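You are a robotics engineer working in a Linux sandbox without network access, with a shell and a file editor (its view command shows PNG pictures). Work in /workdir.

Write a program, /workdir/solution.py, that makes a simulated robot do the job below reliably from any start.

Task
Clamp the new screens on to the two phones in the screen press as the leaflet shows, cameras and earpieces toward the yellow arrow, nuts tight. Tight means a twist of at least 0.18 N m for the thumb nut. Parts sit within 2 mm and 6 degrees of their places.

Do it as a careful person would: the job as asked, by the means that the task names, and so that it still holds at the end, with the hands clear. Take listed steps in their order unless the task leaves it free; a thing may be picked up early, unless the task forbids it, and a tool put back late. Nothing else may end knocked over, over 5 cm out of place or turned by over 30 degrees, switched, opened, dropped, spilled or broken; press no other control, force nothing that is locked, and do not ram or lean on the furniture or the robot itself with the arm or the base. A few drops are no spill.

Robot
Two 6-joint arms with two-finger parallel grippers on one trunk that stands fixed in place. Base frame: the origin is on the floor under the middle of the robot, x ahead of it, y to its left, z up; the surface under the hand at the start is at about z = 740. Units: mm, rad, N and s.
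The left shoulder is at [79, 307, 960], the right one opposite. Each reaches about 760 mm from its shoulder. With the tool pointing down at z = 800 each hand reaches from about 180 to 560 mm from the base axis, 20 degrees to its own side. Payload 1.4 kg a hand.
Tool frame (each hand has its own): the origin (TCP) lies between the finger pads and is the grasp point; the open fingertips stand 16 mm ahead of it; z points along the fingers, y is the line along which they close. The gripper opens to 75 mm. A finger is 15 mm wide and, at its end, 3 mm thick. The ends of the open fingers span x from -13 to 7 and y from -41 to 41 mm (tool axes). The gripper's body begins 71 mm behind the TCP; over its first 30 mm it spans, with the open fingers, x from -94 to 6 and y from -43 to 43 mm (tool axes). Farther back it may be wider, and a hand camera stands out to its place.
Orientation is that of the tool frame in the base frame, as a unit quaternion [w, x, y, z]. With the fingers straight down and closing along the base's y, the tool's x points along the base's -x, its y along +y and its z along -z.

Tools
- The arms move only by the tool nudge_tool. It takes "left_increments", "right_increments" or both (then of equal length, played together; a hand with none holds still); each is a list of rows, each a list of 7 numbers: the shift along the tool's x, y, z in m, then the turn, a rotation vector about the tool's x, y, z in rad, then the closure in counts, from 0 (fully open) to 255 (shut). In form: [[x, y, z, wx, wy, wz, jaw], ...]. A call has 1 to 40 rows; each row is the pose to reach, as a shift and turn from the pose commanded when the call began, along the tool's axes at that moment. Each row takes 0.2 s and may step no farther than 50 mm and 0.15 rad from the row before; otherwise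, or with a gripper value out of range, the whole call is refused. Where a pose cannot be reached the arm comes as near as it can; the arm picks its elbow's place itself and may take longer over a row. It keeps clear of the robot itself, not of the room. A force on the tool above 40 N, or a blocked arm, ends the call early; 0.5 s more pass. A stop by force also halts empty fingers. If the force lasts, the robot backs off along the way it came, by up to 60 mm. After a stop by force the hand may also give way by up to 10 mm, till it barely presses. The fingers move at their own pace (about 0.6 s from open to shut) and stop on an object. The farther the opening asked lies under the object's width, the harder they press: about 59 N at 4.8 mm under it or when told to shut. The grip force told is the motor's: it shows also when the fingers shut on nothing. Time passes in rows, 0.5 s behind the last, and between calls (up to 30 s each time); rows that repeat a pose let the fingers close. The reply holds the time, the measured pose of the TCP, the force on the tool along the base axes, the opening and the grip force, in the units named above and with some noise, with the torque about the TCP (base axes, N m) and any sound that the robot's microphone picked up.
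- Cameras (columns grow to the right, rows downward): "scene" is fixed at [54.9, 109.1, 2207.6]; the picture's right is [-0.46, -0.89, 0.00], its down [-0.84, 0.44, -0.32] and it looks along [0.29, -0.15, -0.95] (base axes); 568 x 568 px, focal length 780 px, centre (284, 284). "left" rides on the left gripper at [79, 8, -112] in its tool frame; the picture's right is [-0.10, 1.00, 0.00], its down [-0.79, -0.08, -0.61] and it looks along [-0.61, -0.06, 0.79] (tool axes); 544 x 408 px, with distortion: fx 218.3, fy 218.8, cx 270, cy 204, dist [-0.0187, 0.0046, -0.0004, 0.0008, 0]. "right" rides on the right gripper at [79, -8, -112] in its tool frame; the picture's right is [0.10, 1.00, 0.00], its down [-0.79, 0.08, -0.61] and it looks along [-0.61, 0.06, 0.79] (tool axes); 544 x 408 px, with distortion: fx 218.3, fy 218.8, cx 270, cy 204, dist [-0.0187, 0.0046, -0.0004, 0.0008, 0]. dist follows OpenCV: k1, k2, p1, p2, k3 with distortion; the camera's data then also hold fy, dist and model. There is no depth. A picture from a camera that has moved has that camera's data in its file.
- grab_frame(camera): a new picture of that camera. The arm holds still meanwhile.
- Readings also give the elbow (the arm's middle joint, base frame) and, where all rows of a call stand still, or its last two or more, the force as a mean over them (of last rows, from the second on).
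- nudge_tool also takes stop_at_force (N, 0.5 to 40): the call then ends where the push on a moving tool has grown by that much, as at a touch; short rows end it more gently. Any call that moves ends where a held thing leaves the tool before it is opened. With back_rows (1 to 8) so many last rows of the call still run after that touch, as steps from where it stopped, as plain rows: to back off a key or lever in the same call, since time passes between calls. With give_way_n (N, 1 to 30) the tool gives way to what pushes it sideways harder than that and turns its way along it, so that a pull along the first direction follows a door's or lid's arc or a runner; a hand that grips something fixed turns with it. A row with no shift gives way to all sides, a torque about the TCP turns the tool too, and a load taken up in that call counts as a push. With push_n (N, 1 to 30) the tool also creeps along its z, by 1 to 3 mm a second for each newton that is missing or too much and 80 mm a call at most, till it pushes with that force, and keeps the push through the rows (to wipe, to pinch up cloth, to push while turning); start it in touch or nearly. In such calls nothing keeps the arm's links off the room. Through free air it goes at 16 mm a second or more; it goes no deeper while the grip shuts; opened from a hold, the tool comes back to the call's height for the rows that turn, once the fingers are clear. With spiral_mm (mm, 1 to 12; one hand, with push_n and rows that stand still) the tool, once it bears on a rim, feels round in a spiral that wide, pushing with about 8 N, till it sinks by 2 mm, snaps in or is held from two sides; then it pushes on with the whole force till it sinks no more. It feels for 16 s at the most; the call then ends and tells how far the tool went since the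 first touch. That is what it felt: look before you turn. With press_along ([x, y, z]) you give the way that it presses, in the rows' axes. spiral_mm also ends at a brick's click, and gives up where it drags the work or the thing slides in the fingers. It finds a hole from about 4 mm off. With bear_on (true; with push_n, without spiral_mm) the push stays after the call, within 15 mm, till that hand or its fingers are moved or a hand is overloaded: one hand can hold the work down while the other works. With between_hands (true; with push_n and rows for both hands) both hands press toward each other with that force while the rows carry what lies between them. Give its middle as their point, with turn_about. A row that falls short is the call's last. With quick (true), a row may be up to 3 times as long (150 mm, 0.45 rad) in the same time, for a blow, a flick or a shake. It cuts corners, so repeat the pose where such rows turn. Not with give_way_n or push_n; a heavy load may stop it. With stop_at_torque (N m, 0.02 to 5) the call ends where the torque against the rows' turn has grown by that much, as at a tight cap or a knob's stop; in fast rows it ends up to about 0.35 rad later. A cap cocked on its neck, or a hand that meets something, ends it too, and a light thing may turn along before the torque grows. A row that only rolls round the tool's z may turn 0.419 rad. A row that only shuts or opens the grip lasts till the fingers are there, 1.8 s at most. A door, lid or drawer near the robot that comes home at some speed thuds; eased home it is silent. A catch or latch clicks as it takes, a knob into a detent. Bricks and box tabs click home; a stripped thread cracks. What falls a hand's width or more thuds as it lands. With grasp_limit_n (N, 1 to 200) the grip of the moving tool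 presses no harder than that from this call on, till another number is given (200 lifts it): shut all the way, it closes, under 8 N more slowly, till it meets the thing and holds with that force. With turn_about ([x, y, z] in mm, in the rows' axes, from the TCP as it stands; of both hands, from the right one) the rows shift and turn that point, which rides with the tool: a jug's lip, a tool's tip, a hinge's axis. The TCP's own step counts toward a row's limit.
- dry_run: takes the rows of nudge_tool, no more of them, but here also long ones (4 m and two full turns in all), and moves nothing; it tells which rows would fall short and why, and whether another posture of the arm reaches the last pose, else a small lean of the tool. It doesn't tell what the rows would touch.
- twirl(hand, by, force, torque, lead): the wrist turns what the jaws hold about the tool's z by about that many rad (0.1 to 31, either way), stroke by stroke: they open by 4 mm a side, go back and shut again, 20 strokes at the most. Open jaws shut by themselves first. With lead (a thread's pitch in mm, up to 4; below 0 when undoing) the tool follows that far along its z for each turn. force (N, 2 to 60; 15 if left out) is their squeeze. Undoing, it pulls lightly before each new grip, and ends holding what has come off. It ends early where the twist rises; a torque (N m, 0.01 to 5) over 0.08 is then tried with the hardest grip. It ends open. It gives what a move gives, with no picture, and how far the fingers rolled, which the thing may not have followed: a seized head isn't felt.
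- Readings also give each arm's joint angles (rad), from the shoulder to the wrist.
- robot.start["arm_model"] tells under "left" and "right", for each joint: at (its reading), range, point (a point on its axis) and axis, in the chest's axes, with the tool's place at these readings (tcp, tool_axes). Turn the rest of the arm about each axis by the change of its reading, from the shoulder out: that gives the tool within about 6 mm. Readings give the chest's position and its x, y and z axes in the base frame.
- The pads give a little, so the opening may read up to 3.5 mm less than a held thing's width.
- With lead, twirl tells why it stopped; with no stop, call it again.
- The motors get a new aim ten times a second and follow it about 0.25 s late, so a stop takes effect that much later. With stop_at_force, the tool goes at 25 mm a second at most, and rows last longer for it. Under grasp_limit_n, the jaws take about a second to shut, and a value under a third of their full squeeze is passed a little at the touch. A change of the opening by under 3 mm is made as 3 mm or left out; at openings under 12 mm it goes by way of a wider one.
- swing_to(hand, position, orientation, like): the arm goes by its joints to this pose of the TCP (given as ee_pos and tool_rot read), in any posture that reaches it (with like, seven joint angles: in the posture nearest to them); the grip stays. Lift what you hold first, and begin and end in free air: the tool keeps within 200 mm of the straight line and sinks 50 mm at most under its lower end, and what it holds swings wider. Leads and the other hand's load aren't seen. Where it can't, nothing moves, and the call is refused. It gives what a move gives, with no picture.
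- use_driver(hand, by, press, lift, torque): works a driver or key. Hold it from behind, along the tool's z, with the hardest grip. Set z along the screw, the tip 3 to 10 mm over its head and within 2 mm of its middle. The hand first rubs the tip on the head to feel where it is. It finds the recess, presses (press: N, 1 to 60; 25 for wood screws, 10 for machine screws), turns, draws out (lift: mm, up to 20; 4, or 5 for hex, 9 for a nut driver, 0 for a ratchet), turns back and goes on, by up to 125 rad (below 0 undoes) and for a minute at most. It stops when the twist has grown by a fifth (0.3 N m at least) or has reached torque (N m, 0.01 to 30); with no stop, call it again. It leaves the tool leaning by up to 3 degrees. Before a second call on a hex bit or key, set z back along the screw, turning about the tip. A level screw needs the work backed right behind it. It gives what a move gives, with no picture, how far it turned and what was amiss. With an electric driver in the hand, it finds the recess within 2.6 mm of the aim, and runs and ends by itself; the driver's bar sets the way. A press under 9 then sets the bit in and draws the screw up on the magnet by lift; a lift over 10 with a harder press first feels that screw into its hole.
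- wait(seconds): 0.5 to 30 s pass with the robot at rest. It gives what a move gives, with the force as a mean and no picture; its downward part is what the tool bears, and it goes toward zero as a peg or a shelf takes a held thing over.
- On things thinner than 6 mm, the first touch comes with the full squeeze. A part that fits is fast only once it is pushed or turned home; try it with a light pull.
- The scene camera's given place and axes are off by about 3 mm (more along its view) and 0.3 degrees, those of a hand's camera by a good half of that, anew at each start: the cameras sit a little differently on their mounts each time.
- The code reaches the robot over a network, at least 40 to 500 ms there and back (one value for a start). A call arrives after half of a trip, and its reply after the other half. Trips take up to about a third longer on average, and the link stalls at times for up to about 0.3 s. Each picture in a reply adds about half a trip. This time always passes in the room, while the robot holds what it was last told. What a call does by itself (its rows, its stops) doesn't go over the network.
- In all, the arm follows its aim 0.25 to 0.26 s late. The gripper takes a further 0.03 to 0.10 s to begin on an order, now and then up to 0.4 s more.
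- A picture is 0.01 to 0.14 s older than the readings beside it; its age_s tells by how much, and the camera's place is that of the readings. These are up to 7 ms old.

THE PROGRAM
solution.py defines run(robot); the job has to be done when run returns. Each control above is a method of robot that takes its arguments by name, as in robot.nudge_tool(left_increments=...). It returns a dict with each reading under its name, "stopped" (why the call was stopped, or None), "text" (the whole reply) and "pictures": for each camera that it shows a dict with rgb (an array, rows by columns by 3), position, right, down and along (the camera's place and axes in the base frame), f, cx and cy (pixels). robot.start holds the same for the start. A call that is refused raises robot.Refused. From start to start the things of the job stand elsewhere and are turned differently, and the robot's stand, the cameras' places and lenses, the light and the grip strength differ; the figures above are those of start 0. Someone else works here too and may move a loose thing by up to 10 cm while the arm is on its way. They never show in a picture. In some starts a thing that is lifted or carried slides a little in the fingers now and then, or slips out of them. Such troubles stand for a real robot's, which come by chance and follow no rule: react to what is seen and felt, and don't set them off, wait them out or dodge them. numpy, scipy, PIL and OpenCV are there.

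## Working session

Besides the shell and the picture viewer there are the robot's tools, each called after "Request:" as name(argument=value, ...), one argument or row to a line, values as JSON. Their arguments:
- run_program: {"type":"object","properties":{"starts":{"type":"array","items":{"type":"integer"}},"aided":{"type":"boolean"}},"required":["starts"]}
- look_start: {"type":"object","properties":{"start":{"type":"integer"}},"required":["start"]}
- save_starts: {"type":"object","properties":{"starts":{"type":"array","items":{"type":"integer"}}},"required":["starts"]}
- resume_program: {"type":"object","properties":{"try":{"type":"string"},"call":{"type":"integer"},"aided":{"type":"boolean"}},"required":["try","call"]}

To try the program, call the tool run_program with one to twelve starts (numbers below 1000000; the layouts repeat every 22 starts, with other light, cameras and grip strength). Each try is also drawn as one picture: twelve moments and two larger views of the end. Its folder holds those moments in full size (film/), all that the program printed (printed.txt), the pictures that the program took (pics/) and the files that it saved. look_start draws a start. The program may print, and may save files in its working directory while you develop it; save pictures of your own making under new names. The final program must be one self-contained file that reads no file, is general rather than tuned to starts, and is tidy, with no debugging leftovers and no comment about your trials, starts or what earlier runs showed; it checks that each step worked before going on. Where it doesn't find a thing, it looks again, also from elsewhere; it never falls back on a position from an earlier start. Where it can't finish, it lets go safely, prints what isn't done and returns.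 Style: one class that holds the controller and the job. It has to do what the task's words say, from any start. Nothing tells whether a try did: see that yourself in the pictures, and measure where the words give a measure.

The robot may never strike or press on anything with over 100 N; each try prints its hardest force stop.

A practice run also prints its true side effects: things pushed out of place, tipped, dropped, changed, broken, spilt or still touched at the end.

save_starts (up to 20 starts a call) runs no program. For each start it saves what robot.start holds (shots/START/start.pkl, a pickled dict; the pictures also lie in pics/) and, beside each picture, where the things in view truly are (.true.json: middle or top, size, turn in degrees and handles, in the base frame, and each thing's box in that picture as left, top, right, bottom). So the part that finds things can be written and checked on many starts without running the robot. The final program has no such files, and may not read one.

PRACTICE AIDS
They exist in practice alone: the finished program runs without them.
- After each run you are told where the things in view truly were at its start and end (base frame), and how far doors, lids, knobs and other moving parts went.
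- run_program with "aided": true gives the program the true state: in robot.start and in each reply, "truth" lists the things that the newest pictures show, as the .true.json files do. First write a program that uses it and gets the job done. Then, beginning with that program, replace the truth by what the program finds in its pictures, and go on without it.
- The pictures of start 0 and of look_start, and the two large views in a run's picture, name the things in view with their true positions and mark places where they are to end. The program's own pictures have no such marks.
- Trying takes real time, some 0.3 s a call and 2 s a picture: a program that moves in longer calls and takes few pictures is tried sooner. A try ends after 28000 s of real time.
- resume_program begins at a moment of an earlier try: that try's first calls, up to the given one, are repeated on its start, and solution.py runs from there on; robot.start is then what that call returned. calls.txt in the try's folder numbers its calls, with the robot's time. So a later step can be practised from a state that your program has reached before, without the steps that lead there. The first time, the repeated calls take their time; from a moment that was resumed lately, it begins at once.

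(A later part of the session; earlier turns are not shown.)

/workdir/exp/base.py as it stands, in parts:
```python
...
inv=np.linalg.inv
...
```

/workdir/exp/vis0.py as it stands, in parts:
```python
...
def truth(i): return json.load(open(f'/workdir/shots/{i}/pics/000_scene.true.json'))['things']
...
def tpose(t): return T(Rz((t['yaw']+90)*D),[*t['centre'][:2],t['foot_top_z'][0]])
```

View /workdir/v/a.png

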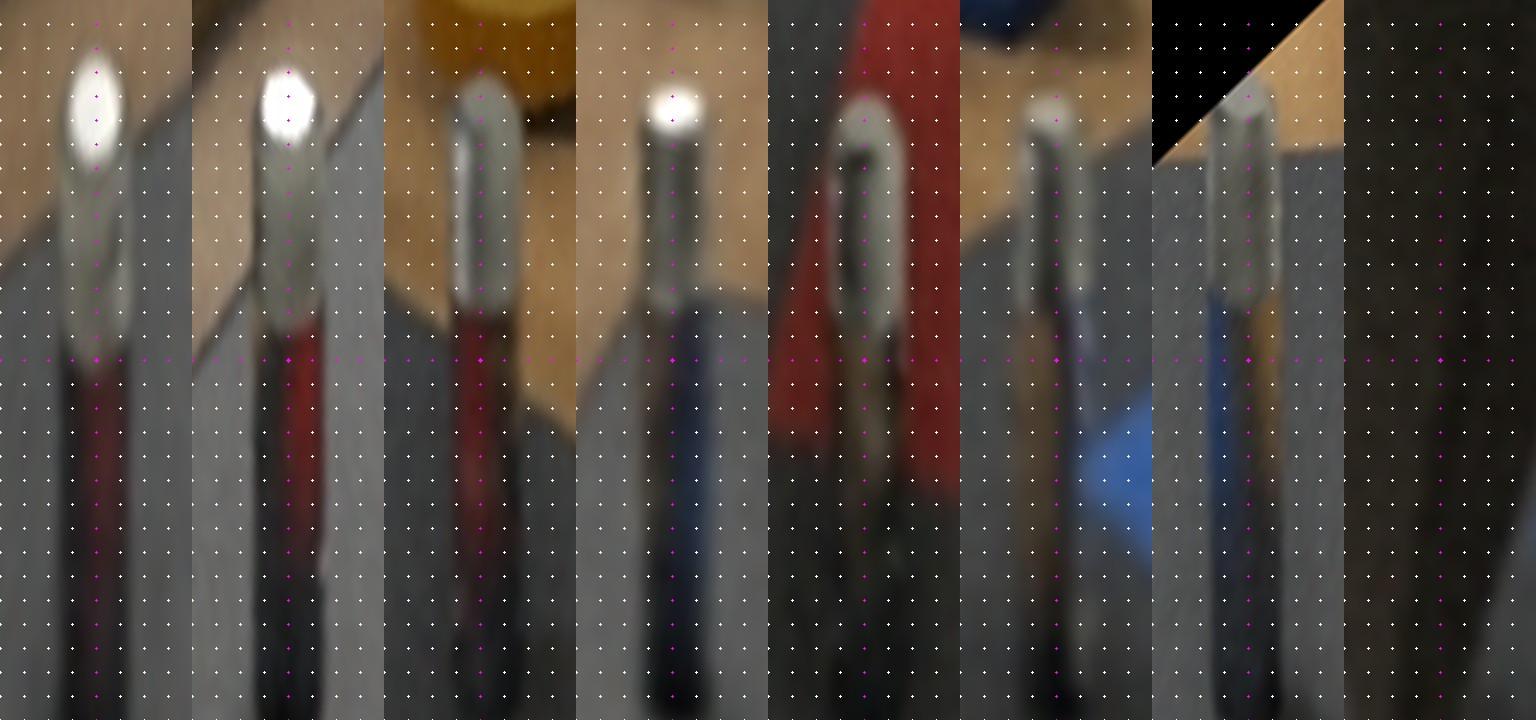

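```bash
cd /workdir && ls && ls exp runs && cat exp/base.py && cat exp/vis0.py
```

```text
exp
kin.py
pics
runs
shots
solution.py
start0
v
exp:
base.py
c1.py
c2.py
c3.py
c4.py
c5.py
c6.py
c7.py
cal.py
e1.py
e2.py
e3.py
r1.py
r2.py
vis0.py

runs:
003_start4
004_start0
005_start12
006_start12
006_start4
007_start1
007_start10
007_start17
007_start3
007_start6
007_start7
import numpy as np, time, pickle, cv2
from scipy.spatial.transform import Rotation as Rot
def rv(v): return Rot.from_rotvec(v).as_matrix()
def vr(R): return Rot.from_matrix(R).as_rotvec()
def T(R=np.eye(3),p=(0,0,0)):
    M=np.eye(4); M[:3,:3]=R; M[:3,3]=p; return M
inv=np.linalg.inv
def Rx(a): return rv([a,0,0])
def Ry(a): return rv([0,a,0])
def Rz(a): return rv([0,0,a])
D=np.pi/180
BASE={'left':np.array([60,300,960.]),'right':np.array([60,-300,960.])}
R_T=np.array([[0,0,1.],[0,1,0],[-1,0,0]])
def fk(h,q):
    M=T(Rz(q[0]),BASE[h])@T(Ry(q[1]),(20,0,0))@T(Ry(q[2]),(0,0,264))@T(Ry(q[3]),(245,0,60))@T(Rz(q[4]),(74,0,0))@T(Rx(q[5]))@T(R_T,(166.3,0,-44))
    return M
L2=np.hypot(245,60); A2=np.arctan2(60,245)
def ik(h,M):
    W=M[:3,3]-166.3*M[:3,2]-44*M[:3,0]-BASE[h]
    q0=np.arctan2(W[1],W[0]); R=Rz(-q0)@M[:3,:3]; z=R[:,2]
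    q4=np.arcsin(z[1]); ph=np.arctan2(-z[2],z[0])
    r=np.hypot(W[0],W[1])-20-74*np.cos(ph); hh=W[2]+74*np.sin(ph)
    d=np.hypot(r,hh); c=(d*d-264**2-L2**2)/(2*264*L2)
    b=np.arccos(np.clip(c,-1,1))
    q1=np.arctan2(r,hh)-np.arctan2(L2*np.sin(b),264+L2*np.cos(b))
    q2=b+A2-np.pi/2; q3=ph-q1-q2
    X=(Ry(ph)@Rz(q4)).T@R@R_T.T
    return np.array([q0,q1,q2,q3,q4,np.arctan2(X[2,1],X[1,1])]),d
def qread(h,r):
    j=r[h+'_joint angles']; s=1 if h=='right' else -1
    return np.array([s*j[0],j[1],j[3]-np.pi/2,j[4],-s*(j[5]-np.pi/2),s*j[6]])
def ok(h,M,dm=510):
    q,d=ik(h,M)
    return d<dm and abs(q[3])<1.5 and abs(q[4])<1.5 and abs(q[5])<2.0 and q[2]<1.45
def pose(p,yaw=0,lean=0,side=0): return T(Rz(yaw)@Ry(-lean)@Rx(side)@np.diag([-1.,1,-1]),p)
def mread(h,r):
    q=list(r[h+'_tool_rot']); return T(Rot.from_quat(q[1:]+q[:1]).as_matrix(),r[h+'_ee_pos'])
class X:
    def __init__(s,robot):
        s.r=robot; s.last=robot.start; s.cmd={}; s.jaw={'left':0,'right':0}; s.log=[]
        s.truth=robot.start.get('truth')
    def swing(s,h,M):
        q=Rot.from_matrix(M[:3,:3]).as_quat()
        s.last=s.r.swing_to(hand=h,position=M[:3,3].tolist(),orientation=[q[3],q[0],q[1],q[2]]); s.cmd[h]=M
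    def rows(s,h,Ms,**k):
        rows=[]
        for M in Ms:
            d=inv(s.cmd[h])@M; rows.append([*(d[:3,3]/1000).tolist(),*vr(d[:3,:3]).tolist(),int(s.jaw[h])])
        s.last=s.r.nudge_tool(**{h+'_increments':rows},**k); s.cmd[h]=Ms[-1]
        if s.last['stopped'] or 'reach' in s.last['text']: print('!!',s.last['stopped'],[l for l in s.last['text'].split('\n') if 'reach' in l])
        return s.last
    def go(s,h,M,step=30,**k):
        A=s.cmd[h]; w=vr(A[:3,:3].T@M[:3,:3]); d=M[:3,3]-A[:3,3]
        n=int(max(1,np.ceil(np.linalg.norm(d)/step),np.ceil(np.linalg.norm(w)/.12)))
        return s.rows(h,[T(A[:3,:3]@rv(w*i/n),A[:3,3]+d*i/n) for i in range(1,n+1)]+[M],**k)
    def rec(s,h,tag='',pic=True,cam=None):
        p=s.r.grab_frame(camera=cam or h) if pic else None
        s.log.append(dict(h=h,tag=tag,cmd=s.cmd.get(h),r={k:v for k,v in s.last.items() if k not in('pictures','truth')},pic=p['pictures'][cam or h] if pic else None,truth=p.get('truth') if pic else None))
    def save(s): pickle.dump(s.log,open('log.pkl','wb'))
    def thing(s,n,i=0): 
        t=[t for t in s.truth if t['name']==n][i]; return np.array(t['centre']),(t['yaw']+90)*D
import sys; sys.path.insert(0,'/workdir/exp')
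from base import *
import json
np.set_printoptions(precision=2,suppress=True,linewidth=170)
def campose(p):
    R=np.array([p['right'],p['down'],p['along']]).T; U,_,V=np.linalg.svd(R); return T(U@V,p['position'])
def proj(p,Pc,off=0.):
    x=Pc[...,0]/Pc[...,2]; y=Pc[...,1]/Pc[...,2]
    if p.get('dist') is not None:
        k1,k2,p1,p2,k3=p['dist']; r=x*x+y*y; g=1+r*(k1+r*(k2+r*k3))
        x,y=x*g+2*p1*x*y+p2*(r+2*x*x),y*g+p1*(r+2*y*y)+2*p2*x*y
    return np.stack([p['f']*x+p['cx']+off,p.get('fy',p['f'])*y+p['cy']+off],-1)
def ap(M,P): return np.asarray(P)@M[:3,:3].T+M[:3,3]
def rect(p,Mco,hx,hy,z,s=4):
    X,Y=np.meshgrid(np.arange(-hx,hx,1/s),-np.arange(-hy,hy,1/s))
    uv=proj(p,ap(Mco,np.stack([X,Y,0*X+z],-1))).astype(np.float32)
    return cv2.remap(p['rgb'],uv[...,0],uv[...,1],cv2.INTER_CUBIC)
def grid(im,hx,hy,s,step=10):
    o=im.copy()
    for x in np.arange(-(hx//step)*step,hx,step):
        for y in np.arange(-(hy//step)*step,hy,step):
            cv2.circle(o,(int(round((x+hx)*s)),int(round((hy-y)*s))),2 if (x%50==0 and y%50==0) else 1,(255,255,255) if x and y else (255,0,255),-1)
    return o
def truth(i): return json.load(open(f'/workdir/shots/{i}/pics/000_scene.true.json'))['things']
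def start(i): return pickle.load(open(f'/workdir/shots/{i}/start.pkl','rb'))
def tpose(t): return T(Rz((t['yaw']+90)*D),[*t['centre'][:2],t['foot_top_z'][0]])
```

```bash
cd /workdir && cat exp/cal.py && cat exp/c5.py && cat exp/e3.py
```

```text
from exp.vis0 import *
from scipy.optimize import least_squares
def box(x0,x1,y0,y1):
    x0,x1=sorted((x0,x1)); y0,y1=sorted((y0,y1)); return np.array([[x0,y0],[x1,y0],[x1,y1],[x0,y1]],float)
def rounded(hx,hy,r,n=4):
    a=np.linspace(0,np.pi/2,n+1)
    return np.vstack([np.c_[sx*(hx-r)+r*np.cos(a+k*np.pi/2),sy*(hy-r)+r*np.sin(a+k*np.pi/2)] for k,(sx,sy) in enumerate([(1,1),(-1,1),(-1,-1),(1,-1)])])
def disc(x,y,r,n=16):
    a=np.arange(n)*2*np.pi/n; r=r/np.cos(np.pi/n); return np.c_[x+r*np.cos(a),y+r*np.sin(a)]
def shape(solids,step=2.,like=None):
    P=[];Tn=[];own=[];pl=[];st=[];cnt=[];k=0;top=[]
    for i,(poly,z0,z1,c) in enumerate(solids):
        e=np.roll(poly,-1,0)-poly; l=np.linalg.norm(e,axis=1); t=e/l[:,None]; n=np.c_[t[:,1],-t[:,0]]
        st.append(len(pl)); pl+=list(np.c_[n,0*l,(n*poly).sum(1)])+[[0,0,1,z1],[0,0,-1,-z0]]
        for a,ee,ll,tt in zip(poly,e,l,t):
            m=like['cnt'][k] if like else max(1,int(round(ll/step))); cnt.append(m); k+=1
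            xy=a+np.outer((np.arange(m)+.5)/m,ee)
            for z in ([z1,z0] if z1-z0>.5 else [z1]):
                P.append(np.c_[xy,np.full(m,z)]); Tn.append(np.tile([*tt,0],(m,1))); own+=[i]*m; top+=[z==z1]*m
    return dict(P=np.vstack(P),T=np.vstack(Tn),own=np.array(own),pl=np.array(pl,float),st=np.array(st),cnt=cnt,col=np.array([s[3] for s in solids]+['']),top=np.array(top))
def cast(S,M,rays):
    Mi=inv(M); d=rays@Mi[:3,:3].T; den=d@S['pl'][:,:3].T+1e-12; t=(S['pl'][:,3]-S['pl'][:,:3]@Mi[:3,3])/den
    a=np.maximum.reduceat(np.where(den<0,t,0),S['st'],1); b=np.minimum.reduceat(np.where(den>0,t,1e9),S['st'],1)
    a=np.where(a<b,a,np.inf); i=a.argmin(1); z=a.min(1); return np.where(np.isfinite(z),i,-1),z
def gmask(L):
    m=np.percentile([l['pic']['rgb'].max(2) for l in L],85,axis=0)<110
    return cv2.dilate(cv2.morphologyEx(m.astype(np.uint8),cv2.MORPH_OPEN,np.ones((3,3))),np.ones((11,11)))>0
def measure(p,S,M,R,mask,off=-.5,clear=1.8,gamma=2.2):
    Pc=ap(M,S['P']); P2=ap(M,S['P']+.1*S['T']); uv=proj(p,Pc,off); t=proj(p,P2,off)-uv; t/=np.linalg.norm(t,axis=1)[:,None]; n=np.c_[-t[:,1],t[:,0]]
    H,W=p['rgb'].shape[:2]
    ok=(Pc[:,2]>20)&(uv[:,0]>4)&(uv[:,0]<W-5)&(uv[:,1]>4)&(uv[:,1]<H-5)&(np.abs(Pc[:,:2]/Pc[:,2:]).max(1)<1.5)
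    i=np.where(ok)[0]
    if mask is not None: i=i[~mask[uv[i,1].astype(int),uv[i,0].astype(int)]]
    if len(i)==0: return i,uv[i],n[i]
    ray=Pc[i]/Pc[i,2:]; dn=np.c_[n[i],0*i]/p['f']
    a,za=cast(S,M,ray-.03*dn); b,_=cast(S,M,ray+.03*dn); a2,_=cast(S,M,ray-clear*dn); b2,_=cast(S,M,ray+clear*dn); C=S['col']
    i=i[(C[a]==C[S['own'][i]])&(np.abs(za-Pc[i,2])<1)&(C[a]!=C[b])&(C[a2]==C[a])&(C[b2]==C[b])]
    if len(i)==0: return i,uv[i],n[i]
    s=np.arange(-R-2.5,R+2.51,.25); xy=(uv[i,None]+s[None,:,None]*n[i,None]).astype(np.float32)
    pr=cv2.remap(((p['rgb']/255.)**gamma).astype(np.float32),xy[...,0],xy[...,1],cv2.INTER_CUBIC,borderMode=cv2.BORDER_REPLICATE)
    g=np.linalg.norm(pr[:,6:]-pr[:,:-6],axis=2); sg=s[3:-3]
    k=(g*np.exp(-.5*(sg/R)**2)*(np.abs(sg)<=R)).argmax(1); k=np.clip(k,7,len(sg)-8); r=np.arange(len(i))
    for _ in range(3): k=np.clip(k+np.stack([g[r,k-1],g[r,k],g[r,k+1]]).argmax(0)-1,3,len(sg)-4)
    y0,y1,y2=g[r,k-2],g[r,k],g[r,k+2]; d=sg[k]+.5*np.clip(.5*(y0-y2)/(y0-2*y1+y2-1e-9),-1,1)
    good=y1>.012
    return i[good],(uv[i]+d[:,None]*n[i])[good],n[i][good]
def ex(x): return T(rv(x[3:6]),x[:3])
def lg(M): return np.r_[M[:3,3],vr(M[:3,:3])]
def fit(p,S,M,mask,ranges=(14,10,6,3,1.5),off=-.5,prior=True):
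    M0=M
    for R in ranges:
        i,uv,n=measure(p,S,M,R,mask,off)
        if len(i)<20: return M,0,9
        f=lambda x:np.r_[((proj(p,ap(M@ex(x),S['P'][i]),off)-uv)*n).sum(1)]
        o=least_squares(lambda x:np.r_[f(x),np.tile(x*[0,0,.01,1,1,0]*R,10)],np.zeros(6),loss='cauchy',f_scale=R/5,x_scale=[1,1,1,.01,.01,.01]); r=f(o.x); M=M@ex(o.x)
    return M,len(i),np.median(np.abs(r))
def draw(p,S,M,mask,sc=2):
    im=cv2.resize(p['rgb'],None,fx=sc,fy=sc,interpolation=cv2.INTER_CUBIC); i,uv,n=measure(p,S,M,1.5,mask)
    q=proj(p,ap(M,S['P'][i]),-.5)
    for a,b in zip(q,uv):
        e=np.linalg.norm(a-b); x,y=np.round((a+.5)*sc-.5).astype(int); im[y,x]=(0,255,0) if e<.5 else (255,255,0)
    return im
def press(g):
    z=g['z']
    return [(rounded(g['hx'],g['hy'],g['r'],2),0,z,'slate'),(box(g['x0'],g['x1'],g['y0'],g['y1']),z+g['dz']-.001,z+g['dz'],'blue'),(box(g['x0'],g['x1'],g['y2'],g['y3']),z+g['dz']-.001,z+g['dz'],'red'),
      (np.array([[g['t0'],-g['tw']],[g['t1'],0],[g['t0'],g['tw']]]),z+g['dz']-.001,z+g['dz'],'yellow')]+[(disc(a*g['px'],b*g['py'],g['pr']),z,g['pz'],'steel') for a in(1,-1) for b in (1,-1)]
G=dict(hx=100,hy=90,z=12,r=2,x0=-65,x1=65,y0=31,y1=61,y2=-61,y3=-31,dz=1,t0=70,t1=92.3,tw=13.1,px=80,py=46,pr=3,pz=62.7)
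def tweak(p,e):
    q=dict(p); q['cx']=p['cx']+e[0]; q['cy']=p['cy']+e[1]; q['f']=p['f']+e[2]; q['fy']=p['fy']+e[2]+e[3]; q['dist']=np.array(p['dist'])+np.r_[e[4:8],0]/100; return q
def bundle(views,fn,g,free,mask,off=-.5,cam=0,use=None,it=4,gamma=2.2):
    g=dict(g); S0=shape(fn(g)); tot=np.zeros(8); cam=np.arange(8)<cam
    for _ in range(it):
        extra=np.zeros(8)
        S=shape(fn(g),like=S0); dP=[(shape(fn({**g,k:g[k]+.01}),like=S0)['P']-S['P'])/.01 for k in free]
        ms=[measure(p,S,M,1.5,mask,off,gamma=gamma) for p,M in views]
        if use: ms=[tuple(a[use(S,m[0])] for a in m) for m in ms]
        x=np.zeros(len(free))
        for _ in range(6):
            nf=len(free)+8; A=np.zeros((nf+6*len(views),)*2); b=np.zeros(len(A)); rs=[]
            for v,((p,M),(i,uv,n)) in enumerate(zip(views,ms)):
                P=S['P'][i]+sum(xx*d[i] for xx,d in zip(x,dP))
                def f(P,M,e): return ((proj(tweak(p,e),ap(M,P),off)-uv)*n).sum(1)
                r=f(P,M,extra); J=np.array([(f(P+1e-4*d[i],M,extra)-r)/1e-4 for d in dP]+[(f(P,M,extra+1e-4*e)-r)/1e-4 for e in np.diag(cam)]+[(f(P,M@ex(1e-6*e),extra)-r)/1e-6 for e in np.eye(6)]).T
                w=1/(1+(r/.25)**2); ix=np.r_[:nf,nf+6*v:nf+6*v+6]; A[np.ix_(ix,ix)]+=J.T@(J*w[:,None]); b[ix]-=J.T@(w*r); rs.append(r)
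            A+=np.eye(len(A))*1e-1; d=np.linalg.solve(A,b); x+=d[:len(free)]; extra+=d[len(free):nf]
            views=[(p,M@ex(d[nf+6*v:nf+6*v+6])) for v,(p,M) in enumerate(views)]
        views=[(tweak(p,extra),M) for p,M in views]; tot+=extra
        for k,xx in zip(free,x): g[k]+=xx
        if 'dz' in g: g['dz']=min(1.5,max(g['dz'],.01))
    sd=np.sqrt(np.diag(inv(A)))*.15
    print(' '.join(f'{k}={g[k]:.2f}({s:.2f})' for k,s in zip(free,sd)),'cam',tot[cam],sd[len(free):nf][cam],'med',np.median(np.abs(np.concatenate(rs))).round(3),np.array([np.median(np.abs(r)) for r in rs])[:20])
    return g,views
def mark(poly,z,c): return (poly,z+.009,z+.01,c)
def mould(g):
    s=[(rounded(92,g['w'],g['r']),0,g['h'],'red')]+[mark(disc(a*g['hx'],0,g['hr']),g['h'],'hole') for a in (1,-1)]
    for a in (1,-1):
        for b in (1,-1):
            s+=[(box(a*g['x0'],a*g['x1'],b*17,b*g['y1']),0,g['h']-.01,'red'),(box(a*g['x0'],a*g['x1'],b*g['y0'],b*g['y1']),0,g['H'],'red'),(box(a*g['xi'],a*g['x1'],b*g['yi'],b*g['y1']),0,g['H'],'red')]
    return s
GM=dict(w=18,r=5,h=8,hx=80,hr=3.3,x0=45,x1=63.5,y0=29.5,y1=32.5,H=21,xi=60.5,yi=14)
def bar(g): return [(rounded(92,g['w'],g['r']),9.999,10,'grey')]+[mark(disc(a*g['hx'],0,g['hr']),10,'hole') for a in (1,-1)]
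GB=dict(w=15,r=5,hx=80,hr=3.3)
def pad(g): return [(rounded(59,g['w'],g['r']),0,g['h'],'green')]
GP=dict(w=28,r=7,h=7.2)
def phone(g): return [(rounded(59,28,g['r']),0,g['h'],'red'),mark(rounded(g['ax'],g['ay'],g['ar']),g['h'],'glue'),mark(rounded(g['bx'],g['by'],g['br']),g['h']+.01,'board'),mark(box(g['x0'],g['x1'],-g['y'],g['y']),g['hb'],'red'),mark(box(g['sx0'],g['sx1'],g['sy0'],g['sy1']),g['hb'],'grey')]
GH=dict(r=7,h=6.4,hb=6.45,ax=58,ay=27,ar=6,bx=56,by=25,br=4.5,x0=-43,x1=24.5,y=23,sx0=29,sx1=50,sy0=-2,sy1=20)
def screen(g): return [(rounded(59,g['w'],g['r']),0,g['h'],'white'),mark(box(g['x0'],g['x1'],-g['y'],g['y']),g['h'],'black')]
GS=dict(w=28,r=7,h=2.7,x0=-52,x1=47,y=25)
def nut(g): return [(disc(0,0,g['R']),0,g['h'],'brass'),mark(disc(0,0,g['hr']),g['h'],'hole')]
GN=dict(R=13.8,h=16,hr=3)
from exp.cal import *
XN={h:ex(np.mean([lg(inv(mread(h,start(i)))@campose(start(i)['pictures'][h])) for i in range(22)],0)) for h in ('left','right')}
obs=[]
for st in (12,4):
    for l in pickle.load(open(f'runs/006_start{st}/log.pkl','rb'))[88:101]: obs.append((l['pic'],l['r']['right_gripper_width'],2*st+1))
for i in range(22):
    for k,h in enumerate(('left','right')): obs.append((start(i)['pictures'][h],75.,2*i+k))
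p=obs[0][0]; X=XN['right']@ex([0,0,0,0,0,0]); X=T(p=(2.5,-.3,2))@X
def back(u,v,ax,val):
    d=X[:3,:3]@np.array([(u-270)/218.3,(v-204)/218.8,1]); P=X[:3,3]+d*(val-X[ax,3])/d[ax]; P[1]-=37.5; return P
V=np.array([back(326,181.5,0,7),back(330,182,0,7),back(347,205,0,8),back(413,268,0,13),back(423,286,0,13),back(322.5,198,1,37.5),back(323,275,1,37.5),[10,0,-62]]); V[0]=[7,0,16]; V[1]=[7,3,16]
segs=[(0,1,2,.3),(1,2,8,.1),(2,3,20,.08),(3,4,6,.2),(5,6,20,.05)]
def pts(V,w):
    P=[];Tn=[]
    for s in (1,-1):
        W=(V+[0,w/2,0])*[1,s,1]
        for a,b,n,m in segs:
            P+=[W[a]+(W[b]-W[a])*t for t in np.linspace(m,1-m,n)]; Tn+=[W[b]-W[a]]*n
    for y in np.linspace(14,30,8): P.append([V[7,0],-w/2+y if w>65 else -w/4+(y-14)/64*w,V[7,2]]); Tn.append([0,1,0])
    return np.array(P),np.array(Tn)
def meas(p,P,Tn,M,R):
    uv=proj(p,ap(M,P),-.5); t=proj(p,ap(M,P+.001*Tn),-.5)-uv; t/=np.linalg.norm(t,axis=1)[:,None]; n=np.c_[-t[:,1],t[:,0]]
    s=np.arange(-R-2.5,R+2.51,.25); xy=(uv[:,None]+s[None,:,None]*n[:,None]).astype(np.float32)
    pr=cv2.remap(((p['rgb']/255.)**2.2).astype(np.float32),xy[...,0],xy[...,1],cv2.INTER_CUBIC)
    g=np.linalg.norm(pr[:,6:]-pr[:,:-6],axis=2); sg=s[3:-3]; r=np.arange(len(P))
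    k=np.clip((g*np.exp(-.5*(sg/R)**2)*(np.abs(sg)<=R)).argmax(1),3,len(sg)-4)
    y0,y1,y2=g[r,k-2],g[r,k],g[r,k+2]; d=sg[k]+.5*np.clip(.5*(y0-y2)/(y0-2*y1+y2-1e-9),-1,1); i=np.where(y1>.03)[0]
    return i,(uv+d[:,None]*n)[i],n[i]
C=np.zeros((44,6)); V0=V.copy()
def cam(c,k): X=XN[('left','right')[k%2]]; return inv(T(rv(c[3:])@X[:3,:3],X[:3,3]+c[:3]))
for it,R in enumerate((9,7,5,4,3,2,2,1.5,1.5,1.5)):
    ms=[meas(p,*pts(V,w),cam(C[k],k),R) for p,w,k in obs]
    for _ in range(4):
        nv=V.size; pri=np.r_[np.full(nv,1/4**2 if it>1 else 1e3),np.tile([1/1.7**2]*3+[1/.003**2]*3,44)]; pri[[0,1,2,3,5,16,19]]=1e4; A=np.diag(pri); b=-pri*np.r_[(V-V0).ravel(),C.ravel()]; rs=[]
        for (p,w,k),(i,uv,n) in zip(obs,ms):
            f=lambda V,c:((proj(p,ap(cam(c,k),pts(V,w)[0][i]),-.5)-uv)*n).sum(1)
            r=f(V,C[k]); J=np.array([(f(V+1e-4*e.reshape(-1,3),C[k])-r)/1e-4 for e in np.eye(nv)]+[(f(V,C[k]+1e-6*e)-r)/1e-6 for e in np.eye(6)]).T
            wt=1/(1+(r/(R/6))**2)/(R/4)**2; ix=np.r_[:nv,nv+6*k:nv+6*k+6]; A[np.ix_(ix,ix)]+=J.T@(J*wt[:,None]); b[ix]-=J.T@(wt*r); rs.append(np.median(np.abs(r)))
        d=np.linalg.solve(A,b); V=V+d[:nv].reshape(-1,3); C=C+d[nv:].reshape(-1,6)
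print(V,np.sqrt(np.diag(inv(A)))[:nv]); print(np.array(rs)); c=C/[1,1,1,D,D,D]; print(c.std(0),c[0::2].mean(0),c[1::2].mean(0),c[25],c[9])
print('per-camera sd',np.sqrt(np.diag(inv(A[nv+150:nv+156,nv+150:nv+156])))/[1,1,1,D,D,D],np.sqrt(np.diag(inv(A[nv:nv+6,nv:nv+6])))/[1,1,1,D,D,D])
def run(robot):
    x=X(robot)
    x.swing('left',pose([250,400,980])); x.swing('right',pose([250,-330,1000]))
    for h,y in (('right',-260),('left',130)):
        for p,lean in (((240,y,1020),0),((390,y,1000),5),((510,y,1000),22)):
            M=pose(p,0,lean*D); print(ok(h,M)); x.go(h,M); x.rec(h,'survey')
        names=[('screen press',0),('red phone mould',0),('screenless red phone',0),('white phone screen',0),('pressure bar',1)] if h=='right' else [('blue phone mould',0),('black phone screen',0),('screenless blue phone',0),('pressure pad',0)]
        for n,i in names:
            c,yaw=x.thing(n,i); yaw=(yaw+1)%np.pi-1
            for lean in (0,15,25,35,40):
                M=pose([c[0]-20*np.cos(yaw),c[1]-20*np.sin(yaw),x.truth[0]['foot_top_z'][0]+110],yaw,lean*D)
                if ok(h,M,505): x.go(h,M); x.rec(h,n); break
        x.go(h,pose([230,400*np.sign(y),980]))
    x.save()
```

View /workdir/start0/pics/000_scene.png

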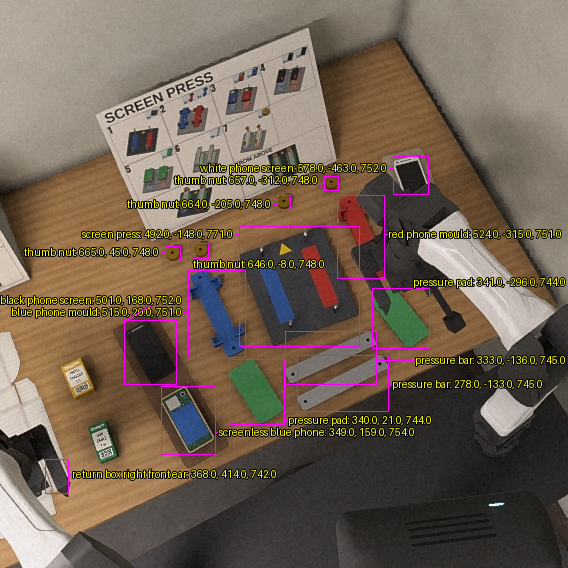

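```bash
cd /workdir && python3 -c "
from exp.vis0 import *
for t in truth(0): print(t)
for i in range(22):
    tr=truth(i); P=[t for t in tr if t['name']=='screen press'][0]; Mp=tpose(P)
    print(i,'press',P['centre'][:2],round((P['yaw']+90+180)%360-180),'|',' '.join(t['name'].split()[0][:2]+t['name'].split()[-1][:3]+str(np.round(ap(inv(Mp),t['centre'])[:2]).astype(int).tolist()).replace(' ','')+(str(round((t['yaw']-P['yaw']+180)%360-180)) if 'nut' not in t['name'] else '') for t in tr if t['name'].split()[-1] in('mould','phone','screen','pad','bar','nut')))
"; python3 -c "
import pickle,cv2,numpy as np
L=pickle.load(open('/workdir/runs/007_start3/log.pkl','rb'))
ims=[l['pic']['rgb'] for l in L]
im=np.vstack([np.hstack(ims[0:3]),np.hstack(ims[8:11]),np.hstack(ims[3:6])])
cv2.imwrite('/workdir/v/a.png',im[...,::-1])
"
```

```text
{'name': 'screen press', 'centre': [492.0, -148.0, 771.0], 'size': [180.0, 200.0, 63.0], 'yaw': -97.0, 'tilt': 0, 'foot_top_z': [740.0, 803.0], 'box': [239, 226, 359, 346]}
{'name': 'blue phone mould', 'centre': [515.0, 20.0, 751.0], 'size': [65.0, 184.0, 21.0], 'yaw': -92.0, 'tilt': 0, 'foot_top_z': [740.0, 761.0], 'box': [188, 270, 245, 357]}
{'name': 'screenless blue phone', 'centre': [349.0, 159.0, 754.0], 'size': [56.0, 118.0, 6.0], 'yaw': -87.0, 'tilt': 0, 'foot_top_z': [751.0, 758.0], 'box': [161, 386, 215, 454]}
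{'name': 'black phone screen', 'centre': [501.0, 168.0, 752.0], 'size': [56.0, 118.0, 3.0], 'yaw': -87.0, 'tilt': 0, 'foot_top_z': [751.0, 754.0], 'box': [124, 320, 176, 384]}
{'name': 'pressure pad', 'centre': [340.0, 21.0, 744.0], 'size': [56.0, 118.0, 7.0], 'yaw': -85.0, 'tilt': 0, 'foot_top_z': [740.0, 747.0], 'box': [229, 359, 284, 424]}
{'name': 'pressure bar', 'centre': [278.0, -133.0, 745.0], 'size': [30.0, 184.0, 10.0], 'yaw': 0.0, 'tilt': 0, 'foot_top_z': [740.0, 750.0], 'box': [297, 355, 388, 411]}
{'name': 'red phone mould', 'centre': [524.0, -315.0, 751.0], 'size': [65.0, 184.0, 21.0], 'yaw': -98.0, 'tilt': 0, 'foot_top_z': [740.0, 761.0], 'box': [337, 195, 384, 278]}
{'name': 'screenless red phone', 'centre': [429.0, -431.0, 754.0], 'size': [56.0, 118.0, 6.0], 'yaw': -102.0, 'tilt': 0, 'foot_top_z': [751.0, 758.0]}
{'name': 'white phone screen', 'centre': [578.0, -463.0, 752.0], 'size': [56.0, 118.0, 3.0], 'yaw': -102.0, 'tilt': 0, 'foot_top_z': [751.0, 754.0], 'box': [393, 156, 428, 194]}
{'name': 'pressure pad', 'centre': [341.0, -296.0, 744.0], 'size': [56.0, 118.0, 7.0], 'yaw': -81.0, 'tilt': 0, 'foot_top_z': [740.0, 747.0], 'box': [372, 288, 429, 348]}
{'name': 'pressure bar', 'centre': [333.0, -136.0, 745.0], 'size': [30.0, 184.0, 10.0], 'yaw': -3.0, 'tilt': 0, 'foot_top_z': [740.0, 750.0], 'box': [285, 331, 376, 384]}
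{'name': 'thumb nut', 'centre': [665.0, 45.0, 748.0], 'size': [28.0, 28.0, 16.0], 'yaw': -115.0, 'tilt': 0, 'foot_top_z': [740.0, 756.0], 'box': [165, 246, 180, 261]}
{'name': 'thumb nut', 'centre': [646.0, -8.0, 748.0], 'size': [28.0, 28.0, 16.0], 'yaw': -46.0, 'tilt': 0, 'foot_top_z': [740.0, 756.0], 'box': [193, 243, 208, 258]}
{'name': 'thumb nut', 'centre': [664.0, -205.0, 748.0], 'size': [28.0, 28.0, 16.0], 'yaw': 51.0, 'tilt': 0, 'foot_top_z': [740.0, 756.0], 'box': [277, 195, 290, 209]}
{'name': 'thumb nut', 'centre': [657.0, -312.0, 748.0], 'size': [28.0, 28.0, 16.0], 'yaw': 178.0, 'tilt': 0, 'foot_top_z': [740.0, 756.0], 'box': [324, 176, 338, 190]}
{'name': 'return box right front ear', 'centre': [368.0, 414.0, 742.0], 'handles': [[350.0, 419.0, 742.0]], 'moves': 'turns', 'axis': [0.04, 1.0, 0.0], 'pivot': [393.0, 413.0, 742.0], 'now': 0.0, 'shut_open': [90.0, 0.0], 'box': [45, 459, 68, 493]}
0 press [492.0, -148.0] -7 | blmou[2,170]5 scpho[-179,287]10 blscr[-30,315]10 prpad[-171,149]12 prbar[-214,-11]97 remou[52,-162]-1 scpho[-28,-289]-5 whscr[124,-302]-5 prpad[-132,-165]16 prbar[-159,-7]94 thnut[148,213] thnut[136,158] thnut[178,-36] thnut[184,-143]
1 press [402.0, -222.0] -18 | blmou[38,154]5 scpho[-124,261]-1 blscr[29,258]-1 prpad[-136,153]-174 prbar[-203,-31]94 remou[31,-163]3 scpho[-118,-344]15 whscr[28,-304]15 prpad[-141,-182]179 prbar[-140,-19]93 thnut[164,16] thnut[164,139] thnut[269,-140] thnut[191,-202]
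2 press [411.0, -141.0] -4 | blmou[27,163]0 scpho[-146,272]10 blscr[3,300]10 prpad[-149,160]1 prbar[-207,16]87 remou[35,-143]3 scpho[-92,-281]-2 whscr[61,-286]-2 prpad[-135,-189]1 prbar[-145,-5]91 thnut[141,86] thnut[153,5] thnut[215,280] thnut[143,-71]
3 press [451.0, -200.0] -12 | blmou[59,162]-12 scpho[-53,308]-2 blscr[98,302]-2 prpad[-148,157]22 prbar[-198,-5]91 remou[42,-150]6 scpho[-142,-270]-1 whscr[10,-273]-1 prpad[-169,-164]-6 prbar[-143,-2]94 thnut[154,20] thnut[172,-110] thnut[148,-58] thnut[144,-242]
4 press [469.0, -188.0] -11 | blmou[27,162]8 scpho[-135,272]1 blscr[17,276]1 prpad[-166,163]-4 prbar[-203,2]94 remou[63,-155]-2 scpho[-145,-294]2 whscr[7,-288]2 prpad[-113,-157]-9 prbar[-141,14]92 thnut[157,71] thnut[167,165] thnut[147,17] thnut[186,-249]
5 press [494.0, -185.0] -12 | blmou[25,160]5 scpho[-139,314]-6 blscr[11,298]-6 prpad[-152,158]6 prbar[-213,-12]83 remou[20,-173]-6 scpho[-159,-277]-1 whscr[-7,-279]-1 prpad[-156,-169]-7 prbar[-148,-3]88 thnut[169,113] thnut[147,25] thnut[208,-253] thnut[162,-155]
6 press [420.0, -162.0] 82 | blmou[167,-59]-88 scpho[286,43]-82 blscr[308,-107]-82 prpad[164,130]-104 prbar[-4,219]7 remou[-151,-20]-91 scpho[-272,137]-90 whscr[-272,-16]-90 prpad[-146,181]-90 prbar[16,132]7 thnut[80,-149] thnut[6,-127] thnut[-139,-161] thnut[-362,-70]
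7 press [397.0, -122.0] -9 | blmou[55,375]177 scpho[-120,271]0 blscr[32,270]0 prpad[-22,150]-173 prbar[-192,42]88 remou[36,-143]1 scpho[-118,-318]12 whscr[31,-286]12 prpad[-135,-148]0 prbar[-137,20]89 thnut[177,9] thnut[100,154] thnut[158,-73] thnut[161,-187]
8 press [485.0, -144.0] -15 | blmou[25,169]1 scpho[-105,292]-1 blscr[47,288]-1 prpad[-152,168]4 prbar[-197,-8]95 remou[42,-147]1 scpho[-102,-317]3 whscr[50,-310]3 prpad[-129,-188]3 prbar[-144,6]91 thnut[162,153] thnut[165,19] thnut[192,-218] thnut[150,-63]
9 press [449.0, -138.0] -14 | blmou[20,173]4 scpho[-55,315]14 blscr[92,353]14 prpad[-183,158]-1 prbar[-215,14]99 remou[46,-142]4 scpho[-110,-324]20 whscr[33,-273]20 prpad[-147,-162]14 prbar[-151,3]88 thnut[155,122] thnut[149,-45] thnut[172,217] thnut[168,11]
10 press [490.0, -179.0] -9 | blmou[37,147]-2 scpho[-127,261]-3 blscr[25,252]-3 prpad[-175,150]0 prbar[-220,8]87 remou[33,-166]-1 scpho[-98,-270]-12 whscr[50,-302]-12 prpad[-156,-153]5 prbar[-155,9]93 thnut[171,310] thnut[144,244] thnut[148,39] thnut[146,-41]
11 press [421.0, -76.0] -2 | blmou[34,143]-3 scpho[-105,266]2 blscr[47,271]2 prpad[-156,151]-8 prbar[-195,-8]86 remou[73,-153]2 scpho[-122,-267]-4 whscr[30,-278]-4 prpad[-110,-160]-6 prbar[-143,-1]90 thnut[178,228] thnut[170,-240] thnut[173,88] thnut[186,-22]
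12 press [392.0, -173.0] -13 | blmou[29,173]19 scpho[-152,292]10 blscr[-2,320]10 prpad[-153,182]-173 prbar[-203,-4]97 remou[110,-164]-179 scpho[-43,-289]8 whscr[107,-269]8 prpad[-120,-166]3 prbar[-140,-8]94 thnut[129,301] thnut[171,64] thnut[142,-6] thnut[157,-63]
13 press [409.0, -101.0] -9 | blmou[31,201]-2 scpho[-66,321]-4 blscr[85,311]-4 prpad[-165,151]6 prbar[-186,-15]92 remou[127,-169]-3 scpho[0,-286]-9 whscr[150,-309]-9 prpad[-151,-171]-172 prbar[-138,0]91 thnut[181,142] thnut[135,-95] thnut[143,-11] thnut[190,55]
14 press [484.0, -128.0] -11 | blmou[56,185]-10 scpho[-59,314]3 blscr[94,321]3 prpad[-157,186]29 prbar[-185,-30]-86 remou[73,-151]9 scpho[-118,-301]7 whscr[33,-282]7 prpad[-148,-197]9 prbar[-139,-5]96 thnut[173,107] thnut[160,46] thnut[154,-32] thnut[160,-285]
15 press [475.0, -49.0] 0 | blmou[46,159]-3 scpho[-93,326]-20 blscr[50,273]-20 prpad[-145,168]-5 prbar[-200,9]88 remou[52,-167]2 scpho[-155,-283]1 whscr[-3,-281]1 prpad[-151,-150]-11 prbar[-142,14]89 thnut[180,91] thnut[244,186] thnut[158,35] thnut[124,-264]
16 press [421.0, 45.0] 5 | blmou[34,173]3 scpho[-89,291]-5 blscr[62,278]-5 prpad[-141,164]-15 prbar[-199,-14]81 remou[66,-384]-9 scpho[-122,-268]-1 whscr[31,-271]-1 prpad[-139,-173]-3 prbar[-139,1]89 thnut[152,71] thnut[25,-187] thnut[173,-82] thnut[161,-138]
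17 press [508.0, -99.0] -6 | blmou[14,145]1 scpho[-126,270]4 blscr[26,282]4 prpad[-170,158]-177 prbar[-200,-9]87 remou[50,-163]-6 scpho[-76,-291]-4 whscr[76,-300]-4 prpad[-135,-182]6 prbar[-148,-5]90 thnut[138,-83] thnut[164,124] thnut[145,207] thnut[176,-193]
18 press [433.0, -213.0] -10 | blmou[46,167]1 scpho[-33,279]-2 blscr[119,274]-2 prpad[-131,169]-11 prbar[-196,-3]86 remou[13,-165]-7 scpho[-94,-299]-12 whscr[55,-331]-12 prpad[-178,-164]1 prbar[-143,9]86 thnut[164,-50] thnut[149,-146] thnut[150,52] thnut[163,-2]
19 press [457.0, -84.0] -3 | blmou[55,163]-1 scpho[-95,322]-16 blscr[50,280]-16 prpad[-119,177]-8 prbar[-185,28]90 remou[31,-155]-8 scpho[-65,-273]-13 whscr[82,-308]-13 prpad[-172,-141]2 prbar[-135,12]87 thnut[192,275] thnut[189,77] thnut[138,-42] thnut[163,-124]
20 press [451.0, -39.0] 10 | blmou[50,173]-7 scpho[-129,292]-1 blscr[23,289]-1 prpad[-143,145]173 prbar[-206,-15]96 remou[63,-144]1 scpho[-122,-330]14 whscr[26,-293]14 prpad[-149,-162]3 prbar[-142,0]90 thnut[175,141] thnut[133,30] thnut[140,-33] thnut[174,-79]
21 press [500.0, -105.0] -6 | blmou[32,166]0 scpho[-81,315]-5 blscr[70,302]-5 prpad[-157,181]-21 prbar[-204,-7]93 remou[21,-171]-3 scpho[-48,-297]4 whscr[103,-286]4 prpad[-168,-163]-6 prbar[-150,-6]87 thnut[157,82] thnut[152,-9] thnut[161,169] thnut[174,-136]
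```

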